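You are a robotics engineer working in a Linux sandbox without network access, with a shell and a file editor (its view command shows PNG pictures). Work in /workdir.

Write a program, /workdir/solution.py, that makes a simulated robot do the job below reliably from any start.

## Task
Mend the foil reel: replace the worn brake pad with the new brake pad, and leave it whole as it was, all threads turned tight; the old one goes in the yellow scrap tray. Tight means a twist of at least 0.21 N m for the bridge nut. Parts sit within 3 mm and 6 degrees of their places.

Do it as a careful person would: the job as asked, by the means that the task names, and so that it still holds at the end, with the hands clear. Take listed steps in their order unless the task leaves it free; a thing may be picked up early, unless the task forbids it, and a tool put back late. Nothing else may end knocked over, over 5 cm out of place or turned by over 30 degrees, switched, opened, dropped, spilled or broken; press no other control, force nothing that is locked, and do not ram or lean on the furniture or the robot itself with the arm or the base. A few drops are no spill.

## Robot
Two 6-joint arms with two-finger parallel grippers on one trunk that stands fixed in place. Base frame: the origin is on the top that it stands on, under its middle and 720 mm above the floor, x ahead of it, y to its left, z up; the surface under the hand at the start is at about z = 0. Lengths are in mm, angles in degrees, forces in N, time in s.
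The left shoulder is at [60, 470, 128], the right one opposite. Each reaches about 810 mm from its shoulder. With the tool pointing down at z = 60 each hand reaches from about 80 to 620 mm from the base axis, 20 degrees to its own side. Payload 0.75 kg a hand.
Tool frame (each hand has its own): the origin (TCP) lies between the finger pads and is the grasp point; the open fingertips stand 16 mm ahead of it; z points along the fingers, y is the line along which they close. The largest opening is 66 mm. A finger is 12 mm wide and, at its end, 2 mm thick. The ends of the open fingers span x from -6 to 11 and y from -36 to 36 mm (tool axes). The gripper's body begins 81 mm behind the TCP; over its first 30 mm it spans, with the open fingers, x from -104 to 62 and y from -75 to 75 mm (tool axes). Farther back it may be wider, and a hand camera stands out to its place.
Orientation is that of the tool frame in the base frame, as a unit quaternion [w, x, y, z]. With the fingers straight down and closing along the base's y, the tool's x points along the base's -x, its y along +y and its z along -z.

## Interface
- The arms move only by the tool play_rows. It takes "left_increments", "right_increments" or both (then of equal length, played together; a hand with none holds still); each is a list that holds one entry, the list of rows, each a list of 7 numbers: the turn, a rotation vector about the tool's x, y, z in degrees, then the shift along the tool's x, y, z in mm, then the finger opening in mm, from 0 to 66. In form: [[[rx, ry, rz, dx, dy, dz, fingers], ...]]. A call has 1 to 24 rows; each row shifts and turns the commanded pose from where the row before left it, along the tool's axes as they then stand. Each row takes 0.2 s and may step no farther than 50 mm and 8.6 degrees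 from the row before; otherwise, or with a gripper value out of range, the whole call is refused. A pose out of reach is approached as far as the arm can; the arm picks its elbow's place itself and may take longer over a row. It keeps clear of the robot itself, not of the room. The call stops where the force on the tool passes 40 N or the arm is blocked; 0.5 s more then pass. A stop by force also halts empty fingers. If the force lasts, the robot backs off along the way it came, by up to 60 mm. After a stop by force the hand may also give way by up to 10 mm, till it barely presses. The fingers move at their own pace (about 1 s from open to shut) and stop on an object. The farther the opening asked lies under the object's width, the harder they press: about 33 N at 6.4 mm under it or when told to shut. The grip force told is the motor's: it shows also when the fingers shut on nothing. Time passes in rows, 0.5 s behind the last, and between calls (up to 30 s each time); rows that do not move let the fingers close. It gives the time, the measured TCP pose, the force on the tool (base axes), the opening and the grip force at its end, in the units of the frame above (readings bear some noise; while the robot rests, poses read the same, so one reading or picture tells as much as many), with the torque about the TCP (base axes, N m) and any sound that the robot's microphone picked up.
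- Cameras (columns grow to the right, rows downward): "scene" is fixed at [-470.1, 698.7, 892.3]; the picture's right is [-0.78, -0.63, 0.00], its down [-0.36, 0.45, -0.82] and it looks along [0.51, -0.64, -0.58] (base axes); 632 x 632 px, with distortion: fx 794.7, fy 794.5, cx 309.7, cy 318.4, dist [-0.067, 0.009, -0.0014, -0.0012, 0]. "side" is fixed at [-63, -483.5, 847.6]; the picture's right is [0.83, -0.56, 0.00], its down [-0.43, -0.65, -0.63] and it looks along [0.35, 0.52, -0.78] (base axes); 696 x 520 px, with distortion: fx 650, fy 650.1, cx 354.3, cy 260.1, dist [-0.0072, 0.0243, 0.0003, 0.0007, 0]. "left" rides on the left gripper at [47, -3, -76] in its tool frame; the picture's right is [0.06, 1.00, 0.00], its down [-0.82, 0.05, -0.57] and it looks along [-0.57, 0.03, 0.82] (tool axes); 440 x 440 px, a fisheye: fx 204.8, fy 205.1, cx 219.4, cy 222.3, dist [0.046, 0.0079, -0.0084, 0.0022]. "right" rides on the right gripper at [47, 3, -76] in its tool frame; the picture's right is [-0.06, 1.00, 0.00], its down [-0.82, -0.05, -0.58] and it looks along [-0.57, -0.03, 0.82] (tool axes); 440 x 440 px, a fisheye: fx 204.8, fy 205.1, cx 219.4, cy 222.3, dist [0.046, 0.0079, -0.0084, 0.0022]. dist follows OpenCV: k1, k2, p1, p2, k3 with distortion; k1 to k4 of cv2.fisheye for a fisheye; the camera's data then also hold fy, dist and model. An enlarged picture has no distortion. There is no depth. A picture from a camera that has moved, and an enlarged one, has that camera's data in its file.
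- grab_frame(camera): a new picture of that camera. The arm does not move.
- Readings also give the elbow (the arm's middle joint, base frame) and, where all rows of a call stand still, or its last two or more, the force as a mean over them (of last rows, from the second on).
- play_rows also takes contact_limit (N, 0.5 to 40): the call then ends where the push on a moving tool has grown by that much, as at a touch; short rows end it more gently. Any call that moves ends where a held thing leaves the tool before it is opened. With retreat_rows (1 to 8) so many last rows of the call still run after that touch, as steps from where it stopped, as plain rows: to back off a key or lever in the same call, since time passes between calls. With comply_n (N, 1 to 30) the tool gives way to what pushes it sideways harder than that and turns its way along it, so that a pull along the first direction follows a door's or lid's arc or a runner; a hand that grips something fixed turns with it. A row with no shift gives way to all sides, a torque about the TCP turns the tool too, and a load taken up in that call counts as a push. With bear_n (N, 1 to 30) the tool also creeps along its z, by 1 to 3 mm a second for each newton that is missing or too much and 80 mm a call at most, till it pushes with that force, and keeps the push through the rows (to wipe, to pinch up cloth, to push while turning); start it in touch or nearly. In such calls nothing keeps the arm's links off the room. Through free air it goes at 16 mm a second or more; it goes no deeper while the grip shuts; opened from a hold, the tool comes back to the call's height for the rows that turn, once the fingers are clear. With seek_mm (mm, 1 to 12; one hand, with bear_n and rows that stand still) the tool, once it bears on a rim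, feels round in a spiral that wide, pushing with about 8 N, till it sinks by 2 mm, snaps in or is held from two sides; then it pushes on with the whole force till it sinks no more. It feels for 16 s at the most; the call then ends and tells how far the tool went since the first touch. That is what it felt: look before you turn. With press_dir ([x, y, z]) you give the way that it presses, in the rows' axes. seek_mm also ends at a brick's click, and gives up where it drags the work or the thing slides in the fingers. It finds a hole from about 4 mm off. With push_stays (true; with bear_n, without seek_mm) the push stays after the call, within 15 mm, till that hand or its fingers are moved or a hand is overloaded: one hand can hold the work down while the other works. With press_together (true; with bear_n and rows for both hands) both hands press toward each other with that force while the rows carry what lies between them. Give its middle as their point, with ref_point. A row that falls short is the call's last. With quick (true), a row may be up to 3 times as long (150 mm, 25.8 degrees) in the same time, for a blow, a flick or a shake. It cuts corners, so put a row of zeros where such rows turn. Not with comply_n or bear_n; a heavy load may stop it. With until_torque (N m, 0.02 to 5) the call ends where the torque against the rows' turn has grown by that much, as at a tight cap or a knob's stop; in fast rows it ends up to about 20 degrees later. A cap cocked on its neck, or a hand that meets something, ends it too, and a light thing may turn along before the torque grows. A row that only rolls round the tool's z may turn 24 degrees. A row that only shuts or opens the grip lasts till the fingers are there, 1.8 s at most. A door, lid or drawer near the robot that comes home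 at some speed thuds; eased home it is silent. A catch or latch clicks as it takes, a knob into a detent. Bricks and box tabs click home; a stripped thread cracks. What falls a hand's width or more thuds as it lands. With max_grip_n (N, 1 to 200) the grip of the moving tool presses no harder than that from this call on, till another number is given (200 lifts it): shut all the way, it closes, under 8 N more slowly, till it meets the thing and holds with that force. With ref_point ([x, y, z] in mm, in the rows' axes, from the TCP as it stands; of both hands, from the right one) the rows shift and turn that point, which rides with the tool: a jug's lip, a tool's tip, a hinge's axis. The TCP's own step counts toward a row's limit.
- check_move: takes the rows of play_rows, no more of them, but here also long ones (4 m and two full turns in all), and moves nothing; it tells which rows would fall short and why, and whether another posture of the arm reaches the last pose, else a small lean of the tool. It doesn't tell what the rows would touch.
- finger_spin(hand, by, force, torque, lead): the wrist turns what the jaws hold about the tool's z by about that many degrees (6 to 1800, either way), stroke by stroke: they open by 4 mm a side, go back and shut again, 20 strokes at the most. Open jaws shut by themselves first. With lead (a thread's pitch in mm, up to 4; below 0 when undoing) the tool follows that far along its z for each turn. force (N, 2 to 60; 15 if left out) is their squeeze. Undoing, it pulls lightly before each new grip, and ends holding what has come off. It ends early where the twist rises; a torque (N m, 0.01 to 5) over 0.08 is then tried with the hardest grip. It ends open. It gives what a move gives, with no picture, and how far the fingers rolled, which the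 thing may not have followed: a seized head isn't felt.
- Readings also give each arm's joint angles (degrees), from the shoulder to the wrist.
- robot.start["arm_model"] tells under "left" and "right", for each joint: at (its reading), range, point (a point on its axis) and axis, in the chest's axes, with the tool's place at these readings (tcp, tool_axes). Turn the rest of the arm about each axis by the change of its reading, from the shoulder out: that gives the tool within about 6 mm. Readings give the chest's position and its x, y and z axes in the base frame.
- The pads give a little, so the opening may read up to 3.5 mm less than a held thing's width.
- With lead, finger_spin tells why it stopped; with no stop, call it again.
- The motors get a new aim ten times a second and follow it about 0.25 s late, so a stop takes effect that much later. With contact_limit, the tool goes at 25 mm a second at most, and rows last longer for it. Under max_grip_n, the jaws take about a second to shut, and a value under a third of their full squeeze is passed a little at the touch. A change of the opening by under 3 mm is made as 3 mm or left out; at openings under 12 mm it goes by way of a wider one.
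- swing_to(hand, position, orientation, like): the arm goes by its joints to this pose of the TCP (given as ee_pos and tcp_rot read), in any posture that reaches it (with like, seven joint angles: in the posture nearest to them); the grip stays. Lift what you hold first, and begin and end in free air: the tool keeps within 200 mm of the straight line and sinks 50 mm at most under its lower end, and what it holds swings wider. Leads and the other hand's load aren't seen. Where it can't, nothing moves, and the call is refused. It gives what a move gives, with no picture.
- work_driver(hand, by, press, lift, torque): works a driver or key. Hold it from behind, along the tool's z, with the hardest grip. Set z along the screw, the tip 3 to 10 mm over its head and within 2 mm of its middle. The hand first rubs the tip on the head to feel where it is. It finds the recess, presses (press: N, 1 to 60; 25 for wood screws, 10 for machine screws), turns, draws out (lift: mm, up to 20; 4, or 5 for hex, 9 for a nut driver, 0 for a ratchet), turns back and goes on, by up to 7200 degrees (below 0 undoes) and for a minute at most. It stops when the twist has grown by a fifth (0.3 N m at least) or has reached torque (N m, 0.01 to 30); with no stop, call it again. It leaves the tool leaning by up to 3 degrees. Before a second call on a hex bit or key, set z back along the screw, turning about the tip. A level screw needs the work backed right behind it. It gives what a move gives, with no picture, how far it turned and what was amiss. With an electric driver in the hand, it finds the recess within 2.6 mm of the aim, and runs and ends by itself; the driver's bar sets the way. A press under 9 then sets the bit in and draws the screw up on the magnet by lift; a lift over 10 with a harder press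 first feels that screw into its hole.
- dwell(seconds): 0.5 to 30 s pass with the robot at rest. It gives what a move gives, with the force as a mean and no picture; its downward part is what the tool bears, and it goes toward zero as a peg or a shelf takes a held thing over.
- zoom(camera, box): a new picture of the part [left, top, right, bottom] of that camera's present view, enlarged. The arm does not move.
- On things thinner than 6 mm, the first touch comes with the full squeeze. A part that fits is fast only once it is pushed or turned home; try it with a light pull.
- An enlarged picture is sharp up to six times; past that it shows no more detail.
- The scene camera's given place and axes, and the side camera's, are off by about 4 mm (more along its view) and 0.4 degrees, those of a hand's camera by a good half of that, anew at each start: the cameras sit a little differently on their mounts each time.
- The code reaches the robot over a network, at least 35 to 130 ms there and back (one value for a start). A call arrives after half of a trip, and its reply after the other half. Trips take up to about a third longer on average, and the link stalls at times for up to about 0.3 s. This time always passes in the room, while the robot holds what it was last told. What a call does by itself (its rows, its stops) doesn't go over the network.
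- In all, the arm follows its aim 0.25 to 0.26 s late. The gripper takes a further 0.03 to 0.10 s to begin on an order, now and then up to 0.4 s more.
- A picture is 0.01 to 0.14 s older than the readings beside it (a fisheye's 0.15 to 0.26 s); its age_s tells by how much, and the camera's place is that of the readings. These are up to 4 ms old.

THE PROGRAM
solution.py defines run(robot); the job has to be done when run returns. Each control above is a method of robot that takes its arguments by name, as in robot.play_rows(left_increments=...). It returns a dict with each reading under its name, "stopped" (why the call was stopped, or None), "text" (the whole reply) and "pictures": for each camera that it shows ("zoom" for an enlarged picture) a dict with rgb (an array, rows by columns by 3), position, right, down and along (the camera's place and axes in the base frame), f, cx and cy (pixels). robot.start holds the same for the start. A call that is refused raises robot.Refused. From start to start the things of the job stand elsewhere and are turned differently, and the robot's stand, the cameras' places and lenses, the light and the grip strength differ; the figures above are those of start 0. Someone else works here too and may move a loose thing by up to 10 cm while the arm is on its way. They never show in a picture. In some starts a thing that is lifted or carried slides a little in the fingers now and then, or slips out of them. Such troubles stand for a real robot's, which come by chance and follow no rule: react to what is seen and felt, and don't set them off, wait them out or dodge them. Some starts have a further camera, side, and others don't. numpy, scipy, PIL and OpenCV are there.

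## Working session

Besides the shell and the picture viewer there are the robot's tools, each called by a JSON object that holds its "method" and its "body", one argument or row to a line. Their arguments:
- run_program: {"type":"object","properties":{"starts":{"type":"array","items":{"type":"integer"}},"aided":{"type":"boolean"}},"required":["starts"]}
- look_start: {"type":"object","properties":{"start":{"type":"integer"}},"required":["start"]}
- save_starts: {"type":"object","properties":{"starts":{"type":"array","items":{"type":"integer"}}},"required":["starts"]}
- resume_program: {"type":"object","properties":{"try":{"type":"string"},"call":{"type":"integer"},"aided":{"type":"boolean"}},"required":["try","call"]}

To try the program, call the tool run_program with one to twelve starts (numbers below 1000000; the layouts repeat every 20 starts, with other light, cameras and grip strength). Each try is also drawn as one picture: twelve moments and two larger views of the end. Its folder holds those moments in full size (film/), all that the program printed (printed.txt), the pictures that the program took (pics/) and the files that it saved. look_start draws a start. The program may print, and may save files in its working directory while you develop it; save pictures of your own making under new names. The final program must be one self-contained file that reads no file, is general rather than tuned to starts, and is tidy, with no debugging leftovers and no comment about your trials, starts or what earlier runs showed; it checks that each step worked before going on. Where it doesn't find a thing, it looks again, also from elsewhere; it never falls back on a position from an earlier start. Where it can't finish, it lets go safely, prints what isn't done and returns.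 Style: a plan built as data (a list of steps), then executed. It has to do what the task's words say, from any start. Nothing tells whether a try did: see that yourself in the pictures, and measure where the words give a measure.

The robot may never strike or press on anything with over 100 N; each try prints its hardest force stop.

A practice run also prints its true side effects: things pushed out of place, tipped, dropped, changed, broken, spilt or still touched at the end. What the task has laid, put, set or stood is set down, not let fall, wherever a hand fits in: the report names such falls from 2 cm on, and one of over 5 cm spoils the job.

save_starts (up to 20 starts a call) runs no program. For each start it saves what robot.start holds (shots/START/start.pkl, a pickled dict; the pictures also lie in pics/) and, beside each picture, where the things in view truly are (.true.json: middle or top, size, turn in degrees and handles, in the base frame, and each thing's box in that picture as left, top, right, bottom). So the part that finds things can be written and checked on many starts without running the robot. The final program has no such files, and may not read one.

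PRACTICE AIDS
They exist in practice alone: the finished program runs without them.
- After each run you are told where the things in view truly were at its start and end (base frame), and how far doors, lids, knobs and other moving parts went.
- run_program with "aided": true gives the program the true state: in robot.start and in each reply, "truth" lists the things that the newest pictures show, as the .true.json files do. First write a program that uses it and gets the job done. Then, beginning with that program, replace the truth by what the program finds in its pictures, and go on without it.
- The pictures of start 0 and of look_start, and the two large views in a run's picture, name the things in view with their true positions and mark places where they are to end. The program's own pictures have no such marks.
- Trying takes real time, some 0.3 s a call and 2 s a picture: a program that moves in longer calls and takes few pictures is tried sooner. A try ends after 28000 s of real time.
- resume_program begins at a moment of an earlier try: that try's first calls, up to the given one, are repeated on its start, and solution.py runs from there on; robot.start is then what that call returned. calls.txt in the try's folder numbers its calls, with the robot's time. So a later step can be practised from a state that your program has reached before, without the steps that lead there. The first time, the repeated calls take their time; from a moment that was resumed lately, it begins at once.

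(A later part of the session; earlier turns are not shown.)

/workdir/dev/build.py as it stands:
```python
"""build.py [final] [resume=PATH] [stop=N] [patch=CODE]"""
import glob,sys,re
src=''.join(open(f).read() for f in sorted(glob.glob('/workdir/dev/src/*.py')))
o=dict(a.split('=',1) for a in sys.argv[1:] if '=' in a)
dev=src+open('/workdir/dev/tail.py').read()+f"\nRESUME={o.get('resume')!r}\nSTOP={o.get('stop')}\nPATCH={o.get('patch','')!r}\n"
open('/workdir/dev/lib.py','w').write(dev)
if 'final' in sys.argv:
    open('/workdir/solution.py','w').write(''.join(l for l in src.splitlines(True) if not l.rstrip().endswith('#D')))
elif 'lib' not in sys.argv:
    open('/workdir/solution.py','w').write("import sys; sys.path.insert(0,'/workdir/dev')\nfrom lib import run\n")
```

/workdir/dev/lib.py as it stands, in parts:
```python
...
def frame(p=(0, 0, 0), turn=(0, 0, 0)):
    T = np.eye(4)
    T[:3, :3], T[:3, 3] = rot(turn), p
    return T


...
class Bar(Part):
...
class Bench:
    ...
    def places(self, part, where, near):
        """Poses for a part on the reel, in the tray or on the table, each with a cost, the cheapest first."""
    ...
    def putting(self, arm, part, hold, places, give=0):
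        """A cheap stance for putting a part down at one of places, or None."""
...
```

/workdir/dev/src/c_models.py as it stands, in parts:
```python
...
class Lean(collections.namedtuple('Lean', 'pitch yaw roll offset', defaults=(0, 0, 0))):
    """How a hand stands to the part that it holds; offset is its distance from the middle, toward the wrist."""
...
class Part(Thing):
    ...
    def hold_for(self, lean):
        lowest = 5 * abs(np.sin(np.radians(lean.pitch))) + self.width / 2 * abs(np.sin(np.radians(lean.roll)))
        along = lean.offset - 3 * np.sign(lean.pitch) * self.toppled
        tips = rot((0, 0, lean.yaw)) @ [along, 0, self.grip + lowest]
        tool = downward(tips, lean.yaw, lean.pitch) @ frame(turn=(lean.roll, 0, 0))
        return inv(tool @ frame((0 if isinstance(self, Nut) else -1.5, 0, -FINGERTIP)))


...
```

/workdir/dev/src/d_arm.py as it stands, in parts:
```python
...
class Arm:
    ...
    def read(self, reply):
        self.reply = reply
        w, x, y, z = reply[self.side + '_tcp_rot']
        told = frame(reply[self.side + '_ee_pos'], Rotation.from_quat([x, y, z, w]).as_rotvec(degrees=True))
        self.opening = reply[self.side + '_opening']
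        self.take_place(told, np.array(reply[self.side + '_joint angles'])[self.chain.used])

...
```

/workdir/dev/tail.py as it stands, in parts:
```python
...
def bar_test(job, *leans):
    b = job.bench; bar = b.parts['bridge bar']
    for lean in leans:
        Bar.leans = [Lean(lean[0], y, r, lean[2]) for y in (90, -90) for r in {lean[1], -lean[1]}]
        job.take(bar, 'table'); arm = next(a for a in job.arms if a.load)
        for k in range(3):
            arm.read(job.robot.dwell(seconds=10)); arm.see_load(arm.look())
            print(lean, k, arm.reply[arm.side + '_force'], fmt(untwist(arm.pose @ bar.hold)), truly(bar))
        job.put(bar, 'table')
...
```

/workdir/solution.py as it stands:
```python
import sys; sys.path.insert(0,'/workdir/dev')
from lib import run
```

```bash
cd /workdir; python - <<'E'
s=open('dev/tail.py').read()
s=s.replace('''    for lean in leans:
        Bar.leans =''','''    spots = b.places(bar, 'table', frame((220, 200, 0)))
    spot = b.putting(job.arms[0], bar, bar.hold_for(Lean(45, 90, 0, 50)), spots).place
    b.places = lambda *a: [(0, spot)]
    for lean in [(36, 0, 0)] + [tuple(map(int, l.split())) for l in leans]:
        Bar.leans =''')
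open('dev/tail.py','w').write(s)
E
python dev/build.py resume=/workdir/runs/027_start142/ck_14.pkl "patch=PLAN[14:]=[('bar_test','45 0 0','45 0 20','45 0 35','45 0 50','45 8 35','45 8 50'),('limit_test',)]; H.save=lambda *a:0"
```

```text
(no output)
```

{"method": "resume_program", "body": {
  "try": "027_start142",
  "call": 578,
  "aided": true
}}

```text
start 142: the program ran to its end; ended at 3125 s after 976 calls; force stops 0; side effects: fr bridge is still touched; picture: runs/030_start142/film.png
truly, at the start (base frame, mm): new brake pad middle [170.0, 214.0, 5.0], turned 61.0 degrees; reel hub middle [130.0, 0.0, 54.0], turned -90.0 degrees; narrow foil roll middle [130.0, 0.0, 57.0], turned -90.0 degrees; reel flange middle [130.0, 0.0, 89.0], turned -90.0 degrees; brake spring middle [130.0, 0.0, 104.0], turned -90.0 degrees; bridge bar middle [130.0, 0.0, 117.0], turned -90.0 degrees; bridge nut middle [130.0, 80.0, 129.0], turned -90.0 degrees; bridge nut middle [130.0, -80.0, 129.0], turned -90.0 degrees; yellow scrap tray top [122.0, -198.0, 4.0], turned -162.0 degrees; leaflet middle [397.0, -55.0, 133.0], turned -90.0 degrees; yellow scrap tray middle [122.0, -198.0, 14.0], turned -162.0 degrees
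truly, at the end (base frame, mm): new brake pad middle [130.0, -1.0, 23.0], turned 60.0 degrees; reel hub middle [130.0, 0.0, 54.0], turned -90.0 degrees; narrow foil roll middle [130.0, -1.0, 57.0], turned -90.0 degrees; reel flange middle [130.0, 0.0, 89.0], turned -90.0 degrees; brake spring middle [129.0, 0.0, 104.0], turned -93.0 degrees; bridge bar middle [218.0, 404.0, 172.0], turned 152.0 degrees; bridge nut middle [294.0, 241.0, 7.0], turned -145.0 degrees; bridge nut middle [231.0, -315.0, 7.0], turned -16.0 degrees; worn brake pad middle [118.0, -201.0, 9.0], turned -162.0 degrees; yellow scrap tray top [118.0, -198.0, 4.0], turned -162.0 degrees; yellow scrap tray middle [118.0, -198.0, 14.0], turned -162.0 degrees; leaflet middle [397.0, -55.0, 133.0], turned -90.0 degrees
0) 0 [1.2, -1.7, -5.0] [155.5 235.6 70.8 0.0 -1.0 -51.3] T[([146.0, 238.0, 75.0], -141.0, 1)]
(36, 0, 0) 1 [1.6, -1.4, -3.6] [156.4 235.0 71.6 0.0 -1.2 -51.3] T[([147.0, 238.0, 76.0], -141.0, 1)]
(36, 0, 0) 2 [0.7, -1.4, -2.3] [156.6 234.8 72.1 -0.0 -1.3 -51.3] T[([147.0, 238.0, 76.0], -141.0, 1)]
(45, 0, 0) 0 [0.6, -0.9, -4.5] [140.5 237.8 71.1 -0.3 -0.4 -59.7] T[([131.0, 241.0, 76.0], -150.0, 0)]
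(45, 0, 0) 1 [0.1, 0.0, -4.0] [141.4 237.5 71.9 -0.2 -0.6 -59.6] T[([132.0, 240.0, 77.0], -150.0, 0)]
(45, 0, 0) 2 [1.5, -0.8, -2.9] [141.8 237.4 72.3 -0.2 -0.7 -59.6] T[([132.0, 240.0, 77.0], -150.0, 1)]
(45, 0, 20) 0 [-0.3, -0.2, -5.3] [140.1 240.2 69.3 0.1 -0.9 -59.9] T[([130.0, 243.0, 74.0], -150.0, 0)]
(45, 0, 20) 1 [0.1, -1.7, -3.6] [140.7 239.9 69.9 0.2 -1.1 -59.8] T[([131.0, 242.0, 75.0], -150.0, 1)]
(45, 0, 20) 2 [0.4, -0.7, -3.0] [141.1 239.8 70.3 0.2 -1.2 -59.8] T[([131.0, 242.0, 75.0], -150.0, 1)]
(45, 0, 35) 0 [1.1, 0.0, -4.7] [141.7 240.9 69.9 0.2 -0.9 -60.1] T[([132.0, 243.0, 75.0], -150.0, 1)]
(45, 0, 35) 1 [0.3, -0.7, -4.1] [143.0 240.5 70.6 0.2 -1.1 -60.1] T[([133.0, 243.0, 75.0], -150.0, 1)]
(45, 0, 35) 2 [1.0, 0.0, -3.0] [143.3 240.2 70.9 0.3 -1.3 -60.0] T[([133.0, 243.0, 76.0], -150.0, 1)]
(45, 0, 50) 0 [0.9, -0.8, -4.1] [141.6 240.4 70.0 -0.0 -0.5 -60.0] T[([132.0, 243.0, 75.0], -150.0, 0)]
(45, 0, 50) 1 [1.2, 0.0, -3.9] [142.4 240.0 70.6 0.1 -0.8 -60.0] T[([133.0, 242.0, 76.0], -150.0, 0)]
(45, 0, 50) 2 [0.2, 0.3, -3.1] [142.8 239.9 71.0 0.1 -0.9 -59.9] T[([133.0, 242.0, 76.0], -150.0, 0)]
(45, 8, 35) 0 [1.5, -1.1, -5.4] [142.1 237.4 66.8 6.3 -1.6 -55.9] T[([133.0, 239.0, 72.0], -146.0, 6)]
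(45, 8, 35) 1 [0.7, -0.5, -3.7] [143.3 237.0 67.1 6.9 -2.1 -55.6] T[([133.0, 239.0, 72.0], -146.0, 7)]
(45, 8, 35) 2 [1.4, 0.0, -4.0] [143.8 236.8 67.0 7.4 -2.4 -55.3] T[([134.0, 239.0, 72.0], -145.0, 7)]
bar_test 45 0 0 45 0 20 45 0 35 45 0 50 45 8 35 45 8 50: there is no place for the bridge bar
Not done: bar_test 45 0 0 45 0 20 45 0 35 45 0 50 45 8 35 45 8 50; limit_test
bring bridge bar table: there is no place for the bridge bar
bring bridge bar table: there is no place for the bridge bar
bring bridge bar table: there is no place for the bridge bar
bring bridge bar table: there is no place for the bridge bar
bring bridge bar table: there is no place for the bridge bar
bring bridge bar table: there is no place for the bridge bar
bring bridge bar table: there is no place for the bridge bar
bring bridge bar table: there is no place for the bridge bar
```

```bash
cd /workdir; ls; ls dev dev/src; wc -l dev/src/*; cat dev/build.py; cat dev/ed.py; cat dev/tail.py
```

```text
dev
lay.py
pics
runs
shots
solution.py
start0
dev:
__pycache__
ba.py
bias.py
build.py
cal1.pkl
cal1.py
cal2.pkl
cal2.py
cal3.py
cal4.py
cal5.py
drop.py
ed.py
en.py
fing.py
fing2.py
fing3.py
h.py
handpic.py
handpic2.py
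k0.py
lf.py
lib.py
lib_old.py
m0.py
mounts.pkl
plot.py
pm.py
s1.py
s2.py
s3.py
seq.py
src
src_022
src_023
src_026
src_old
st.py
stub_backup.py
sv.py
tail.py
tp.py
tq.py
tr.py
tri.py
ts.py
v0.py
w1.py
wall.py
x1.py
y1.py
y2.py
y3.py

dev/src:
a_geo.py
b_see.py
c_models.py
d_arm.py
e_plan.py
f_job.py
  183 dev/src/a_geo.py
  259 dev/src/b_see.py
  202 dev/src/c_models.py
  313 dev/src/d_arm.py
  233 dev/src/e_plan.py
  487 dev/src/f_job.py
 1677 total
"""build.py [final] [resume=PATH] [stop=N] [patch=CODE]"""
import glob,sys,re
src=''.join(open(f).read() for f in sorted(glob.glob('/workdir/dev/src/*.py')))
o=dict(a.split('=',1) for a in sys.argv[1:] if '=' in a)
dev=src+open('/workdir/dev/tail.py').read()+f"\nRESUME={o.get('resume')!r}\nSTOP={o.get('stop')}\nPATCH={o.get('patch','')!r}\n"
open('/workdir/dev/lib.py','w').write(dev)
if 'final' in sys.argv:
    open('/workdir/solution.py','w').write(''.join(l for l in src.splitlines(True) if not l.rstrip().endswith('#D')))
elif 'lib' not in sys.argv:
    open('/workdir/solution.py','w').write("import sys; sys.path.insert(0,'/workdir/dev')\nfrom lib import run\n")
def sub(f,a,b,n=1):
    p='/workdir/dev/src/'+f; s=open(p).read()
    assert s.count(a)==n,(f,a,s.count(a)); open(p,'w').write(s.replace(a,b))
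def cut(f,a,b,new):
    p='/workdir/dev/src/'+f; s=open(p).read()
    assert s.count(a)==1,(f,a,s.count(a)); i=s.index(a); j=s.index(b,i+1) if b else len(s)
    open(p,'w').write(s[:i]+new+s[j:])


# ================= development tail
import sys, os, pickle
sys.path.insert(0, '/workdir/dev')
import h as H
DEV = dict(tap=None, n=0, t0=time.process_time(), f=None)
NAMES = {'reel': 'bridge bar', 'scrap tray': 'yellow', 'left nut': 'nut', 'right nut': 'nut', 'new pad': 'new brake', 'worn pad': 'worn'}

def fmt(a):
    if isinstance(a, (float, np.floating)): return f'{a:.2f}'
    if isinstance(a, np.ndarray): return '[' + ' '.join(f'{x:.1f}' for x in a.ravel()) + ']'
    return str(a)

def log(*a):
    tap = DEV['tap']
    line = (f'#{tap.n} ' if tap else '') + ' '.join(map(fmt, a))
    if DEV['f']: DEV['f'].write(line + '\n'); DEV['f'].flush()
    elif DEV.get('echo'): sys.stdout.write(line + '\n')

def truly(thing):
    tap = DEV['tap']
    if not tap or not tap.truth: return ''
    key = NAMES.get(thing.name, thing.name)
    return 'T' + str([(t.get('centre'), t.get('yaw'), t.get('tilt')) for t in tap.truth if key in t['name']])

def note(view, fit, *a):
    DEV['n'] += 1
    tap = DEV['tap']; name = f'{tap.n if tap else 0:04d}_{a[0]}'
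    log(*a, f'sup {fit.support:.2f} n {fit.count}')
    if tap:
        os.makedirs('fits', exist_ok=True)
        cv2.imwrite(f'fits/{name}.jpg', H.draw(view, [fit], 2)[:, :, ::-1], [1, 80])
        pickle.dump((a, dict(view.__dict__, rgb=None), cv2.imencode('.png', tap.pic['rgb'])[1], fit.pose), open(f'fits/{name}.pkl', 'wb'))

def trace(arm, attempt, miss, size):
    if DEV['tap']:
        with open('settle.txt', 'a') as f: f.write(' '.join(f'{x:.3f}' for x in [DEV['tap'].n, arm.sign, attempt, arm.load is not None, size, *miss, *arm.aim, *arm.q, *arm.trail]) + '\n')

def keep(thing, views):
    pass

_print = print
def print(*a):
    _print(*a); log('PRINT', *a)

def run(robot):
    robot = DEV['tap'] = H.Tap(robot); DEV['f'] = open('log.txt', 'w')
    first, job = 0, None
    if RESUME:
        first, job = H.load(robot, RESUME)
    exec(PATCH)
    job = job or Job(robot)
    for i, step in list(enumerate(PLAN))[first:STOP]:
        log('=====', i, step, 't', job.arms[0].reply['time_s'], job.arms[1].reply['time_s'], 'cpu', time.process_time() - DEV['t0'])
        ok = carry_out(job, step)
        if not ok:
            print('Not done:', '; '.join(' '.join(step) for step in PLAN[i:]))
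            job.give_up()
            return
        H.save(robot, f'{i + 1:02d}', (i + 1, job))
    print('The reel is mended.' if STOP is None else 'stopped as asked', 'cpu', round(time.process_time() - DEV['t0']))

FAULTS = {}
_lift_off = Job.lift_off
def lift_off(self, arm, part, hold):
    if FAULTS.get(part.name) and (part.where == 'reel' or FAULTS[part.name][0] < 0):
        h = abs(FAULTS[part.name].pop(0))
        arm.load, part.where, part.hold, part.dropped = part, 'hand', hold, False
        arm.move(raised(arm.pose, h), step=8, free=False)
        arm.set_grip(part.width + 3); arm.set_grip(max(part.width - 9, 12.5)); arm.look()
        print('TEST drop', part.name, h, truly(part))
        raise Trouble('test drop')
    _lift_off(self, arm, part, hold)
Job.lift_off = lift_off

def bar_test(job, *leans):
    b = job.bench; bar = b.parts['bridge bar']
    spots = b.places(bar, 'table', frame((220, 200, 0)))
    spot = b.putting(job.arms[0], bar, bar.hold_for(Lean(45, 90, 0, 50)), spots).place
    b.places = lambda *a: [(0, spot)]
    for lean in [(36, 0, 0)] + [tuple(map(int, l.split())) for l in leans]:
        Bar.leans = [Lean(lean[0], y, r, lean[2]) for y in (90, -90) for r in {lean[1], -lean[1]}]
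        job.take(bar, 'table'); arm = next(a for a in job.arms if a.load)
        for k in range(3):
            arm.read(job.robot.dwell(seconds=10)); arm.see_load(arm.look())
            print(lean, k, arm.reply[arm.side + '_force'], fmt(untwist(arm.pose @ bar.hold)), truly(bar))
        job.put(bar, 'table')
Job.bar_test = bar_test

def limit_test(job):
    job.rest(); arm = job.arms[0]
    job.go(arm, arm.joints_for(downward((200, 60, 260))))
    def row(dx, dz=0):
        r = job.robot.play_rows(left_increments=[[[0, 0, 0, dx, 0, dz, arm.grip]] * (3 if dx > 0 else 1)])
        print(dx, r['left_ee_pos'], r['left_joint angles'], [l for l in r['text'].split('\n') if 'reach' in l])
    row(20); row(0); row(0, -8); row(-10); row(-10); row(-10)
Job.limit_test = limit_test
```

```bash
cd /workdir; cat dev/src/a_geo.py dev/src/b_see.py
```

```text
"""Mend the foil reel: take it apart, change the brake pad, put it together and tighten the bridge nuts.

Things are found by fitting their edges to the pictures. The arms' readings are some millimetres and degrees
off, so each arm learns its errors from how the reel's fixed stand looks to its hand camera. Grips, resting
places and ways are planned from what has been seen. The steps are listed in PLAN, at the end of the file.
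"""
import collections
import functools
import itertools
import time

import cv2
import numpy as np
from scipy.spatial import ConvexHull
from scipy.spatial.transform import Rotation


class Trouble(Exception):
    """A step did not work out."""


# ---------------------------------------------------------------- geometry (mm, degrees)

def rot(v):
    return cv2.Rodrigues(np.radians(np.asarray(v, float)))[0]


def rotvec(R):
    return Rotation.from_matrix(R).as_rotvec(degrees=True)


def frame(p=(0, 0, 0), turn=(0, 0, 0)):
    T = np.eye(4)
    T[:3, :3], T[:3, 3] = rot(turn), p
    return T


def twist(v):
    return frame(v[:3], v[3:])


def untwist(T):
    return np.r_[T[:3, 3], rotvec(T[:3, :3])]


def inv(T):
    M = np.eye(4)
    M[:3, :3], M[:3, 3] = T[:3, :3].T, -T[:3, :3].T @ T[:3, 3]
    return M


def apply(T, P):
    return np.asarray(P, float) @ T[:3, :3].T + T[:3, 3]


def first(items):
    return items[0]


def unit(v):
    return v / (np.linalg.norm(v, axis=-1, keepdims=True) + 1e-12)


def gap(goal, T):
    """Shift and turn, in the outer axes, that lead from T to goal."""
    return np.r_[goal[:3, 3] - T[:3, 3], rotvec(goal[:3, :3] @ T[:3, :3].T)]


def shifted(T, shift, turn=(0, 0, 0)):
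    M = T.copy()
    M[:3, :3] = rot(turn) @ T[:3, :3]
    M[:3, 3] += shift
    return M


def raised(T, dz):
    return shifted(T, (0, 0, dz))


def between(A, B, step, turn_step):
    """Poses along the straight way from A (left out) to B."""
    d = gap(B, A)
    n = int(max(1, np.ceil(np.linalg.norm(d[:3]) / step), np.ceil(np.linalg.norm(d[3:]) / turn_step)))
    return [shifted(A, d[:3] * k / n, d[3:] * k / n) for k in range(1, n + 1)]


def downward(p, yaw=0, pitch=0):
    """Tool pose with the fingers down, turned about the vertical and leant about the closing line."""
    return frame(p, (0, 0, yaw)) @ np.diag([-1., 1, -1, 1]) @ frame(turn=(0, pitch, 0))


def upright(T, z):
    return frame((*T[:2, 3], z), (0, 0, yaw_of(T)))


def spun(T, angle):
    return T @ frame(turn=(0, 0, angle))


def yaw_of(T):
    return np.degrees(np.arctan2(-T[0, 1], T[1, 1]))


def wrapped(angle):
    return (angle + 180) % 360 - 180


def tilt_of(T):
    return np.degrees(np.arccos(np.clip(T[2, 2], -1, 1)))


def spread(*sigmas):
    return np.diag(np.square(np.array(sigmas, float)))


def carry_over(T):
    """Matrix that takes a small twist in T's own axes to the same motion in the outer axes."""
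    A = np.kron(np.eye(2), T[:3, :3])
    A[:3, 3:] = np.radians(np.cross(T[:3, 3], T[:3, :3].T).T)
    return A


def ring(x, y, r, z, n):
    a = (np.arange(n) + .5) * 2 * np.pi / n
    return np.c_[x + r * np.cos(a), y + r * np.sin(a), np.full(n, float(z))]


# A solid is a convex body, given by the rows (normal, offset) of its bounding planes.

def hull(P):
    return np.unique(ConvexHull(P).equations.round(6), axis=0)


def box(low, high):
    return np.vstack([np.c_[np.eye(3), -np.array(high, float)], np.c_[-np.eye(3), np.array(low, float)]])


def cylinder(x, y, r, z0, z1):
    n = ring(0, 0, 1, 0, 16)
    return np.vstack([np.c_[n, -r - n[:, 0] * x - n[:, 1] * y], [0, 0, 1, -z1], [0, 0, -1, z0]])


def moved(solids, T):
    M = inv(T)
    return [E @ M for E in solids]


def hidden(eye, P, solids, shrink=.5):
    """Which of the points P lie behind a solid, seen from eye."""
    out = np.zeros(len(P), bool)
    for E in solids:
        a, b = E[:, :3] @ eye + E[:, 3] + shrink, (P - eye) @ E[:, :3].T
        t = -a / np.where(np.abs(b) < 1e-9, 1e-9, b)
        out |= np.where(b < 0, t, 0).max(1) < np.minimum(np.where(b >= 0, t, 1).min(1), 1)
    return out


def stacked(solids):
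    """The solids' planes in one array, filled up with repeats."""
    return np.array([np.resize(E, (max(map(len, solids)), 4)) for E in solids], np.float32)


def clearance(balls, planes):
    """Least distance of the balls (x, y, z, radius) from the stacked solids; below zero inside."""
    flat = planes.reshape(-1, 4)
    d = (flat[:, :3] @ balls[:, :3].T.astype(np.float32) + flat[:, 3:]).reshape(*planes.shape[:2], -1)
    return (d.max(1).min(0) - balls[:, 3]).min()


def as_balls(P, radius=0.):
    return np.c_[P, np.full(len(P), radius)]


def placed(balls, T):
    return np.c_[apply(T, balls[:, :3]), balls[:, 3]]


def mirrored(P):
    return np.vstack([P, np.array(P) * [1, -1, 1]]).astype(float)


def corners(low, high):
    return np.array(list(itertools.product(*zip(low, high))), float)


# ---------------------------------------------------------------- pictures and edge fitting

# What a thing has more of than its surroundings, as weights on red, green and blue.
TONES = {'blue': (-.5, -.5, 1), 'unblue': (.5, .5, -1), 'red': (1, -1, 0), 'warm': (1, 0, -1),
         'green': (-.5, 1, -.5), 'yellow': (.5, .5, -1), 'light': (.33, .34, .33),
         'dark': (-.33, -.34, -.33), 'any': (0, 0, 0)}


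FIXED_CAMERA, PLACED_CAMERA = spread(4, 4, 7, .4, .4, .4), spread(1.5, 1.5, 1.5, .25, .25, .25)


class View:
    """A picture with its lens and place, balanced so that grey things are grey."""

    def __init__(self, picture):
        self.f = np.array([picture['f'], picture.get('fy', picture['f'])])
        self.c = np.array([picture['cx'], picture['cy']])
        self.model, self.dist = picture.get('model'), picture.get('dist')
        axes = np.array([picture['right'], picture['down'], picture['along']]).T
        self.pose = frame(picture['position'], rotvec(axes))
        rgb = picture['rgb'].astype(np.float32)
        px = rgb[::3, ::3].reshape(-1, 3)
        px = px[(px.min(1) > 60) & (px.max(1) < 240)]
        gain = np.ones(3)
        for tolerance in (.35, .15, .08):
            q = px * gain
            grey = q[np.ptp(q, axis=1) < tolerance * q.mean(1)]
            if len(grey) > 50:
                gain = gain / np.median(grey / grey.mean(1, keepdims=True), axis=0)
        self.rgb = (rgb * gain).astype(np.float32)
        self.blinds = self.own_blinds = []  # solids, in the camera's axes, that hide things: all, and the hand's own
        self.doubt = FIXED_CAMERA  # covariance of the pose, in the camera's axes

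    def project(self, X):
        if self.model == 'fisheye':
            r = np.hypot(X[..., 0], X[..., 1]) + 1e-9
            t, k = np.arctan2(r, X[..., 2]), self.dist
            q = np.minimum(t, 1.5) ** 2
            xy = X[..., :2] * (t * (1 + q * (k[0] + q * (k[1] + q * (k[2] + q * k[3])))) / r)[..., None]
        else:
            xy = X[..., :2] / np.maximum(X[..., 2:], 1e-3)
            if self.model == 'radial':
                k1, k2, p1, p2, k3 = self.dist
                x, y = xy[..., 0], xy[..., 1]
                q = np.minimum(x * x + y * y, 1)
                g = 1 + q * (k1 + q * (k2 + q * k3))
                xy = np.stack([x * g + 2 * p1 * x * y + p2 * (q + 2 * x * x),
                               y * g + p1 * (q + 2 * y * y) + 2 * p2 * x * y], -1)
        return xy * self.f + self.c

    def pixels(self, P):
        return self.project(apply(inv(self.pose), P))

    def inside(self, uv, margin=3):
        h, w = self.rgb.shape[:2]
        ok = (uv > margin).all(-1) & (uv < np.array([w, h]) - 1 - margin).all(-1)
        if self.model == 'fisheye':
            ok &= np.linalg.norm(uv - self.c, axis=-1) < 1.17 * self.f[0] - margin
        return ok

    def doubt_at(self, place):
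        """The covariance that the camera's own gives to a thing seen at place, in the thing's axes."""
        A = carry_over(inv(place) @ self.pose)
        return A @ self.doubt @ A.T

    def open_field(self):
        """For each fourth pixel, whether it is in the picture and not behind a blind."""
        h, w = self.rgb.shape[:2]
        field = self.inside(np.stack(np.meshgrid(np.arange(0, w, 4), np.arange(0, h, 4)), -1) + 2).astype(np.uint8)
        if self.blinds:
            slopes = np.tan(np.linspace(-1.25, 1.25, 140))
            rays = 500 * unit(np.stack(np.meshgrid(slopes, slopes, [1.]), -1).reshape(-1, 3))
            for u, v in self.project(rays[hidden(np.zeros(3), rays, self.blinds, -1)]) // 4:
                cv2.circle(field, (int(u), int(v)), 1, 0, -1)
        return field.astype(bool)

    def sample(self, uv):
        u = uv.astype(np.float32)
        return cv2.remap(self.rgb, u[..., 0], u[..., 1], cv2.INTER_LINEAR, borderMode=cv2.BORDER_REPLICATE)


class Shape:
    """The edges by which a thing is known, the solids it is made of, and balls that fill its slender parts."""

    def __init__(self):
        self.marks, self.walls, self.solids, self.balls = [], [], [], []

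    def add(self, P, along, inward, tone):
        self.marks.append(np.hstack([P] + [np.broadcast_to(v, P.shape) for v in (along, inward, TONES[tone])]))
        return self

    def rim(self, r, z, tone, hole=False, at=(0, 0)):
        P = ring(*at, r, z, int(10 + 2 * r))
        out = unit(P - [*at, z])
        return self.add(P, np.cross([0, 0, 1], out), out if hole else -out, tone)

    def line(self, a, b, inward, tone, step=3):
        a, b = np.array(a, float), np.array(b, float)
        n = max(2, int(np.linalg.norm(b - a) / step))
        return self.add(a + np.outer((np.arange(n) + .5) / n, b - a), unit(b - a), np.array(inward, float), tone)

    def rectangle(self, x0, x1, y, z, tone, step=3, corner=2):
        C = np.array([(x0, -y, z), (x1, -y, z), (x1, y, z), (x0, y, z)], float)
        for a, b in zip(C, np.roll(C, -1, 0)):
            t = unit(b - a)
            self.line(a + corner * t, b - corner * t, np.cross([0, 0, 1], t), tone, step)
        return self

    def drum(self, r, z0, z1, tone=None, at=(0, 0)):
        self.solids.append(cylinder(*at, r, z0, z1))
        self.balls.append(as_balls(ring(*at, r, z1, int(5 + r / 2))))
        self.balls += [[*at, z, r] for z in np.arange(z1 - r, z0, -max(r, 6))[:-1]]
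        if tone:
            self.walls.append((np.array(at), r, z0, z1, tone))
        return self

    def block(self, x, y, z0, z1):
        self.solids.append(box((-x, -y, z0), (x, y, z1)))
        self.balls.append(as_balls(np.vstack(Shape().rectangle(-x, x, y, z1, 'any', 10, -4).marks)[:, :3]))
        return self

    def join(self, other, T):
        self.solids += moved(other.solids, T)
        return self

    def size(self):
        return sum(map(len, self.marks))

    def edges(self, eye):
        """All edge points, with the outlines that the round walls show toward eye."""
        outline = Shape()
        for at, r, z0, z1, tone in self.walls:
            d = eye[:2] - at
            if np.linalg.norm(d) > 1.2 * r:
                for side in (-1, 1):
                    a = np.arctan2(d[1], d[0]) + side * np.arccos(r / np.linalg.norm(d))
                    n = np.array([np.cos(a), np.sin(a), 0])
                    outline.line(r * n + [*at, z0], r * n + [*at, z1], -n, tone)
        return np.vstack(self.marks + outline.marks)


def find_edges(view, shape, T, reach):
    """For each visible edge point of shape (at T in the camera's axes), the likeliest steps across it."""
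    eye = inv(T)[:3, 3]
    E = shape.edges(eye)
    X = apply(T, E[:, :3])
    uv = view.project(X)
    ok = view.inside(uv) & (X[:, 2] > 5)
    ok[ok] = ~hidden(eye, E[ok, :3], shape.solids)
    ok[ok] = ~hidden(np.zeros(3), X[ok], view.blinds, -1)
    E, X, uv = E[ok], X[ok], uv[ok]
    if len(E) < 6:
        return None
    along = view.project(X + .1 * E[:, 3:6] @ T[:3, :3].T) - uv
    weight, along = np.clip(15 * np.linalg.norm(along, axis=1), .3, 1), unit(along)
    normal = np.c_[-along[:, 1], along[:, 0]]
    inward = view.project(X + .1 * E[:, 6:9] @ T[:3, :3].T) - uv
    normal *= np.sign(np.sum(normal * inward, 1) + 1e-9)[:, None]
    k = np.arange(-reach - 1.5, reach + 1.6, .5)
    at = uv[:, None] + k[None, :, None] * normal[:, None]
    profile = sum(view.sample(at + j * along[:, None]) for j in (-1, 0, 1)) / 3
    change, level = profile[:, 4:] - profile[:, :-4], (profile[:, 4:] + profile[:, :-4]).mean(2) / 2 + 25
    step = np.einsum('nkc,nc->nk', change, E[:, 9:])
    free = ~E[:, 9:].any(1)
    step[free] = np.linalg.norm(change[free], axis=2) * .58
    step *= view.inside(at[:, 2:-2], 1)
    a, b, c = step[:, :-2], step[:, 1:-1], step[:, 2:]
    contrast = np.maximum(b, 0) / level[:, 1:-1]
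    strength = ((b > a) & (b >= c)) * contrast ** 2 / (contrast ** 2 + .12 ** 2)
    offset = k[3:-3] + .25 * (a - c) / np.minimum(a - 2 * b + c, -1e-6)
    best = np.argsort(-strength, axis=1)[:, :5]
    strength = np.take_along_axis(strength, best, 1)
    return E[:, :3], uv, normal, weight, strength, np.take_along_axis(offset, best, 1) * (strength > 0)


WIDE, NEAR, FINE = ((30, 16), (16, 7), (7, 2.5), (3, .9)), ((12, 5), (5, 2), (3, .9)), ((5, 2), (3, .9))


class Fit:
    """The pose that lays a shape's edges best on a picture, from a guess and its covariance."""

    def __init__(self, view, shape, guess, doubt, passes=NEAR):
        start = T = inv(view.pose) @ guess
        prior = np.linalg.inv(doubt)
        self.pose, self.knowledge, self.support, self.count = guess, np.zeros((6, 6)), 0., 0
        for reach, width in passes:
            found = find_edges(view, shape, T, reach)
            if found is None:
                return
            P, uv0, normal, weight, strength, offset = found
            for sigma in np.geomspace(width, max(.6, width / 3), 6):
                X = apply(T, P)
                uv = view.project(X)
                G = np.stack([np.sum((view.project(X + .01 * a) - uv) * normal, 1) * 100 for a in T[:3, :3].T], 1)
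                J = np.c_[G, np.radians(np.cross(P, G))]
                miss = offset - np.sum((uv - uv0) * normal, 1)[:, None]
                match = strength * np.exp(-.5 * (miss / sigma) ** 2)
                match /= match.sum(1, keepdims=True) + .15
                w = weight / (3 * sigma ** 2)
                H = (J.T * (match.sum(1) * w)) @ J
                pull = J.T @ ((match * miss).sum(1) * w) - prior @ untwist(inv(start) @ T)
                T = T @ twist(np.linalg.solve(H + prior, pull))
        self.pose, self.knowledge, self.count = view.pose @ T, H, len(P)
        self.support = np.average(match.sum(1), weights=weight)
        self.points, self.matches = P, match.sum(1)  #D


def outline_score(view, outline, places, step):
    """For each place (x, y, z, yaw), how plainly the outline shows there, and how much of it is in view."""
    E = np.vstack(outline.marks)
    E = E[np.linspace(0, len(E) - 1, 44).astype(int)]
    P = np.vstack([E[:, :3] + .8 * step * E[:, 6:9], E[:, :3] - .8 * step * E[:, 6:9]])
    field, to_camera = view.open_field(), inv(view.pose)
    score, share = np.zeros(len(places)), np.zeros(len(places))
    alike = [np.flatnonzero(places[:, 3] == yaw) for yaw in np.unique(places[:, 3])]
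    for chosen in [batch for group in alike for batch in np.array_split(group, 1 + len(group) // 5000)]:
        turned = P @ rot((0, 0, places[chosen[0], 3])).T
        X = (places[chosen, :3] @ to_camera[:3, :3].T)[:, None] + apply(to_camera, turned)
        uv = view.project(X.astype(np.float32))
        cell = np.clip(uv // 4, 0, np.array(field.shape[::-1]) - 1).astype(int)
        seen = np.logical_and(*np.split(field[cell[..., 1], cell[..., 0]] & (X[..., 2] > 5), 2, 1))
        inner, outer = np.split(view.sample(uv), 2, 1)
        change = np.where(E[:, 9:].any(1), np.einsum('nkc,kc->nk', inner - outer, E[:, 9:]),
                          .58 * np.linalg.norm(inner - outer, axis=2))
        contrast = change / ((inner + outer).mean(2) / 2 + 25)
        score[chosen] = (seen * contrast / np.hypot(contrast, .2)).mean(1)
        share[chosen] = seen.mean(1)
    return score, share


def search(views, thing, spots, tries=6):
    """How well the likeliest pose of a thing at one of spots fits, and that pose."""
    if len(spots) == 0:
        return 0., None
    places = np.vstack([np.c_[spots, np.full(len(spots), yaw)] for yaw in thing.yaws])
    score, share = np.sum([outline_score(view, thing.outline, places, thing.step) for view in views], 0)
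    score, found = score / (share + .4), []
    turn = np.ptp(thing.yaws) / max(1, len(thing.yaws) - 1) / 2 + .01
    for _ in range(tries):
        x, y, z, yaw = places[score.argmax()]
        near = np.hypot(*(places[:, :2] - (x, y)).T) < 2.5 * thing.step
        score[near & (np.abs(places[:, 3] - yaw) <= 4 * turn)] = -1
        doubt = spread(thing.step, thing.step, .3, .1, .1, turn)
        found.append(fit_lying(views, thing, frame((x, y, z), (0, 0, yaw)), doubt))
    return max(found, key=first)


def fit_lying(views, thing, place, doubt):
    """Fit a thing that lies near a place on the floor; gives how well it fits in its best views, and its pose."""
    guess, A = place @ thing.lie, carry_over(inv(thing.lie))
    fits = [Fit(view, thing.shape, guess, A @ doubt @ A.T + view.doubt_at(guess), WIDE) for view in views]
    merit = np.array([fit.support * min(1, fit.count / thing.shape.size() / .5) for fit in fits])
    offsets = np.array([untwist(inv(place) @ fit.pose @ inv(thing.lie)) for fit in fits])
    middle = offsets[merit.argmax()]
    merit[np.linalg.norm(offsets[:, :2] - middle[:2], axis=1) > 15] = 0
    place = place @ twist(np.average(offsets, 0, merit ** 6 + 1e-12) * [1, 1, 0, 0, 0, 1])
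    return np.sort(merit)[-thing.witnesses:].mean(), place @ thing.lie
```

```bash
cd /workdir; cat dev/src/c_models.py
```

```text
# ---------------------------------------------------------------- the hand and the things

MOUNTS = {'left': twist([46.891, -2.791, -75.288, -28.084, -26.437, 83.679]),
          'right': twist([46.853, 2.216, -75.648, -26.884, -28.538, 90.251])}
FULL_OPEN = 66


def finger_edges(opening):
    shape = Shape()
    A, B, inner, outer = np.array([[8.6, .13, 16.55], [-1.4, -.08, 15.95], [-24.6, 6.5, -48.4], [15.1, 19.1, -19.4]])
    for side in (-1, 1):
        def on(p):
            return p * [1, side, 1] + [0, side * opening / 2, 0]
        shape.line(on(.85 * A + .15 * B), on(.85 * B + .15 * A), (0, side, 0), 'dark', 1)
        shape.line(on(.97 * B + .03 * inner), on(inner), (0, side, 0), 'dark', 2)
        shape.line(on(.97 * A + .03 * outer + [0, .5, 0]), on(.8 * outer + .2 * A), (-1, 0, 0), 'dark', 2)
    return shape


BLADE = np.array([[8.6, 0, 16.5], [-1.4, 0, 16], [8.6, 1.5, 16.5], [-1.4, 1.5, 16], [-28, 7.5, -56], [-28, 27.5, -56],
                  [19, 6, -38], [19, 27.5, -38], [19, 7.5, -70], [19, 27.5, -70], [-20, 8, -70], [-20, 27.5, -70]])
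KNUCKLE = np.array([[x, y, z] for y in (7, 27.5) for x, z in ((18, -36), (26, -42), (28, -50), (24, -57), (10, -50))])


FINGER = np.vstack([BLADE, KNUCKLE])
HAND_BODY = (corners((-14, -75, -83), (12, 75, -74)),                                                 # rail
             mirrored([(x, y, z) for x, y in ((-31, 20), (-21, 75), (20, 75), (37, 20)) for z in (-83.5, -104)]),
             np.vstack([apply(MOUNTS['left'], corners((-8, -8, -17), (8, 8, 0))) * [1, 0, 1] + [0, y, 0]
                        for y in (-11, 11)]),                                                          # camera
             mirrored([(x, 23, z) for x, z in ((-30, -106), (-104, -98), (-116, -122), (-78, -143), (-30, -138))]),
             np.vstack([ring(0, 0, 40, z, 8) for z in (-104, -150, -190, -228)]))                      # wrist
FINGERTIP = 16


def fingers(opening, *pieces):
    return [P * [1, side, 1] + [0, side * opening / 2, 0] for side in (-1, 1) for P in pieces]


@functools.lru_cache(None)
def finger_solids(opening):
    return [hull(P) for P in fingers(opening, BLADE, KNUCKLE)] + [box((-25, -75, -100), (22, 75, -71))]


@functools.lru_cache(None)
def hand_shape(opening):
    shape, pieces = Shape(), fingers(opening, FINGER) + list(HAND_BODY)
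    shape.balls, shape.solids = [as_balls(P) for P in pieces], [hull(P) for P in pieces]
    return shape


# The reel's frame stands on the table under the spindle, with y along the bridge.
STUD_Y, STUD_TOP, SPINDLE_TOP, NUT_HOME, NUT_LOOSE, THREAD_PITCH = 80, 135.5, 121, 122, 129.5, 1.25


def stand_shape():
    """What stays of the reel when all loose parts are off: plate, label, bolts, rollers, posts, spindle."""
    shape = Shape().rectangle(-50.3, 50.3, 108.5, 7.5, 'blue').rectangle(-46.3, -32.7, 26.4, 8, 'light', 2.5, 1)
    for side in (-1, 1):
        for x in (-39.3, 39.3):
            shape.rim(5.4, 10, 'unblue', at=(x, side * 97.4))
        roller, post = (37.9, side * 66.1), (0, side * STUD_Y)
        shape.drum(6.8, 30, 83.6, 'light', roller).rim(6.8, 83.6, 'light', at=roller).drum(3, 83.6, 88, at=roller)
        shape.drum(7, 10, 112, 'any', post).drum(4, 112, STUD_TOP, at=post)
    return shape.block(50.3, 108.5, -1, 7.5).drum(23, 7, 18).drum(5, 18, 108).drum(3.7, 104, SPINDLE_TOP)


def whole_reel():
    shape = stand_shape()
    for side in (-1, 1):
        at = (0, side * STUD_Y)
        shape.drum(13.5, 122, 135, at=at).rim(13.5, 135, 'dark', at=at).rim(13.5, 122, 'dark', at=at)
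    shape.rectangle(-15, 15, 95, 122, 'any', 4).rim(5.7, 122, 'light', True).block(15, 95, 112, 122)
    return shape.drum(27, 32, 82).drum(29, 27, 32).drum(29, 82, 86).rim(29.4, 85.2, 'red')


def leaflet_shape():
    shape, foot, top, half = Shape(), np.array([-96.5, 0, 2]), np.array([46, 0, 264]), np.array([0, 210, 0])
    shape.line(foot - half, foot + half, unit(top - foot), 'light', 8)
    for side in (-1, 1):
        shape.line(foot + side * half, top + side * half, (0, -side, 0), 'light', 8)
    shape.line(top - half, top + half, unit(foot - top), 'light', 12)
    shape.balls.append(as_balls(np.vstack(shape.marks)[:, :3]))
    shape.solids.append(hull(mirrored([foot + half, top + half, (-96.5, 210, -1), (96.5, 210, -1)])))
    return shape


def tray_shape():
    shape = Shape().rectangle(-50, 50, 60, 28, 'yellow', 4, 9)
    shape.balls.append(as_balls(np.vstack(Shape().rectangle(-48, 48, 58, 26, 'any', 5).marks)[:, :3], 2))
    return shape


class Thing:
    """Something on the table. A search for it goes by its outline, in steps of the given length and over
    the given yaws, and counts so many views as witnesses. Its footprint is a rectangle (half) grown by radius."""

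    def __init__(self, name, shape, outline, step, yaws=(0,), half=(0, 0), radius=0, margin=4, witnesses=2):
        self.name, self.shape, self.outline, self.step, self.yaws = name, shape, outline, step, np.array(yaws, float)
        self.half, self.radius, self.margin, self.witnesses = np.array(half), radius, margin, witnesses
        self.pose = self.where = None  # where is 'reel', 'table', 'tray' or 'hand', or None while it is not known
        self.dropped = False
        self.lie, self.on_side = np.eye(4), None  # its pose over the floor; the thing that it looks like when toppled

    @property
    def toppled(self):
        return tilt_of(self.pose) > 60

    def distance(self, xy):
        local = (xy - self.pose[:2, 3]) @ self.pose[:2, :2]
        return np.linalg.norm(np.maximum(np.abs(local) - self.half, 0), axis=-1) - self.radius


def fixtures():
    reel = Thing('reel', whole_reel(), Shape().rectangle(-50, 50, 108, 7.5, 'blue'), 12, range(-90, 90, 10), (50, 108),
                 witnesses=1)
    leaflet = Thing('leaflet', leaflet_shape(), leaflet_shape(), 18, range(-64, 65, 8), (96, 210), margin=10)
    return reel, leaflet, Thing('scrap tray', tray_shape(), tray_shape(), 10, range(-90, 90, 15), (50, 60))


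class Lean(collections.namedtuple('Lean', 'pitch yaw roll offset', defaults=(0, 0, 0))):
    """How a hand stands to the part that it holds; offset is its distance from the middle, toward the wrist."""

    def effort(self):
        return abs(self.pitch) / 3 + 2 * abs(self.roll) + self.offset / 6


class Part(Thing):
    """A loose part of the reel, with its origin under its middle. seat is its place in the reel's frame, mouth the
    height of the tip that it slides onto, width what the fingers span, grip their tips' height over its bottom."""

    spins, resting_yaws = sorted(range(-180, 180, 10), key=abs), (0,)
    leans = [Lean(0)] + [Lean(way * pitch) for pitch in (8, 14, 17, 21, 26, 32, 38, 45, 52) for way in (1, -1)]

    def __init__(self, name, shape, outline, radius, height, seat, width, grip, mouth=SPINDLE_TOP, spare=16):
        super().__init__(name, shape, outline, max(3, radius / 5), radius=radius)
        self.height, self.seat, self.width, self.grip, self.mouth = height, frame(seat), width, grip, mouth
        self.open = min(FULL_OPEN, width + spare)
        self.hold = None  # its pose in the frame of the tool that holds it

    def may_topple(self, tone):
        r, h = self.width / 2 - .5, self.height
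        shape = Shape().drum(r - .1, 0, h, tone).rim(r, 0, tone).rim(r, h, tone)
        self.on_side = Thing(self.name, shape, Shape().rectangle(-h / 2, h / 2, r, r, tone, 2), 3, range(0, 180, 15))
        self.on_side.lie = frame((-h / 2, 0, r), (0, 90, 0))
        return self

    def hold_for(self, lean):
        lowest = 5 * abs(np.sin(np.radians(lean.pitch))) + self.width / 2 * abs(np.sin(np.radians(lean.roll)))
        along = lean.offset - 3 * np.sign(lean.pitch) * self.toppled
        tips = rot((0, 0, lean.yaw)) @ [along, 0, self.grip + lowest]
        tool = downward(tips, lean.yaw, lean.pitch) @ frame(turn=(lean.roll, 0, 0))
        return inv(tool @ frame((0 if isinstance(self, Nut) else -1.5, 0, -FINGERTIP)))


class Bar(Part):
    spins, resting_yaws = (0,), range(-180, 180, 30)
    leans = sorted([Lean(pitch, yaw, roll, offset) for pitch in (0, 12, -12, 24, -24, 36, 45) for yaw in (90, -90)
                    for roll in (0, 4, -4, 8, -8) for offset in (0, 20, 35) if pitch > 30 or not offset],
                   key=Lean.effort)

    def __init__(self):
        outline = Shape().rectangle(-15, 15, 95, 10, 'any', 4)
        shape = Shape().rectangle(-15, 15, 95, 10, 'any', 4).block(15, 95, 0, 10).rim(5.7, 10, 'any', True)
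        for side in (-1, 1):
            shape.rim(4.6, 10, 'any', True, (0, side * STUD_Y))
        super().__init__('bridge bar', shape, outline, radius=15, height=10,
                         seat=(0, 0, 112), width=30, grip=1.5, mouth=STUD_TOP, spare=20)
        self.half, self.step, self.yaws = np.array([0, 80]), 7, np.arange(-90., 90, 6)


class Nut(Part):
    """Its seat rises and sinks with the turns that it is given."""

    def __init__(self, name, side):
        shape = Shape().drum(13.25, 0, 12.7).rim(13.35, 12.7, 'any').rim(13.35, 0, 'dark').rim(4.4, 12.7, 'any', True)
        super().__init__(name, shape, Shape().rim(14, 6, 'dark'), radius=14, height=13,
                         seat=(0, side * STUD_Y, NUT_HOME), width=28, grip=5, mouth=STUD_TOP, spare=14)
        self.may_topple('dark')


def pad(name, tone):
    shape = Shape().drum(25, 0, 9).rim(25, 9, 'any').rim(25, 0, tone).rim(5.75, 9, 'any', True)
    return Part(name, shape, Shape().rim(25, 5, tone), radius=25, height=9, seat=(0, 0, 18), width=50, grip=2, spare=9)


def all_parts():
    hub = Shape().drum(29, 0, 5).drum(12, 5, 52).rim(29.1, 5, 'any').rim(12, 51.5, 'any').rim(5.6, 53, 'light', True)
    roll = Shape().drum(27, 0, 50).rim(27, 50, 'any').rim(27, 0, 'warm').rim(12.55, 50, 'light', True)
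    flange = Shape().drum(29, 0, 4).drum(14, 4, 14).rim(29.1, 4, 'red').rim(13.9, 14, 'any').rim(5.6, 14, 'red', True)
    spring = Shape().drum(9.4, 0, 15).rim(9.4, 15, 'green').rim(9.4, 0, 'green').rim(5.5, 15, 'green', True)
    parts = [
        pad('worn pad', 'any'), pad('new pad', 'warm'), Bar(), Nut('left nut', 1), Nut('right nut', -1),
        Part('hub', hub, Shape().rim(29, 5, 'any'), radius=29, height=53, seat=(0, 0, 27), width=24, grip=30),
        Part('foil roll', roll, Shape().rim(27, 50, 'warm'), radius=27, height=50, seat=(0, 0, 32), width=54, grip=30,
             mouth=80),
        Part('flange', flange, Shape().rim(29, 4, 'red'), radius=29, height=14, seat=(0, 0, 82), width=28, grip=6.5),
        Part('spring', spring, Shape().rim(9.5, 9, 'green'), radius=9.5, height=15, seat=(0, 0, 96), width=19,
             grip=4).may_topple('green'),
    ]
    return {part.name: part for part in parts}
```

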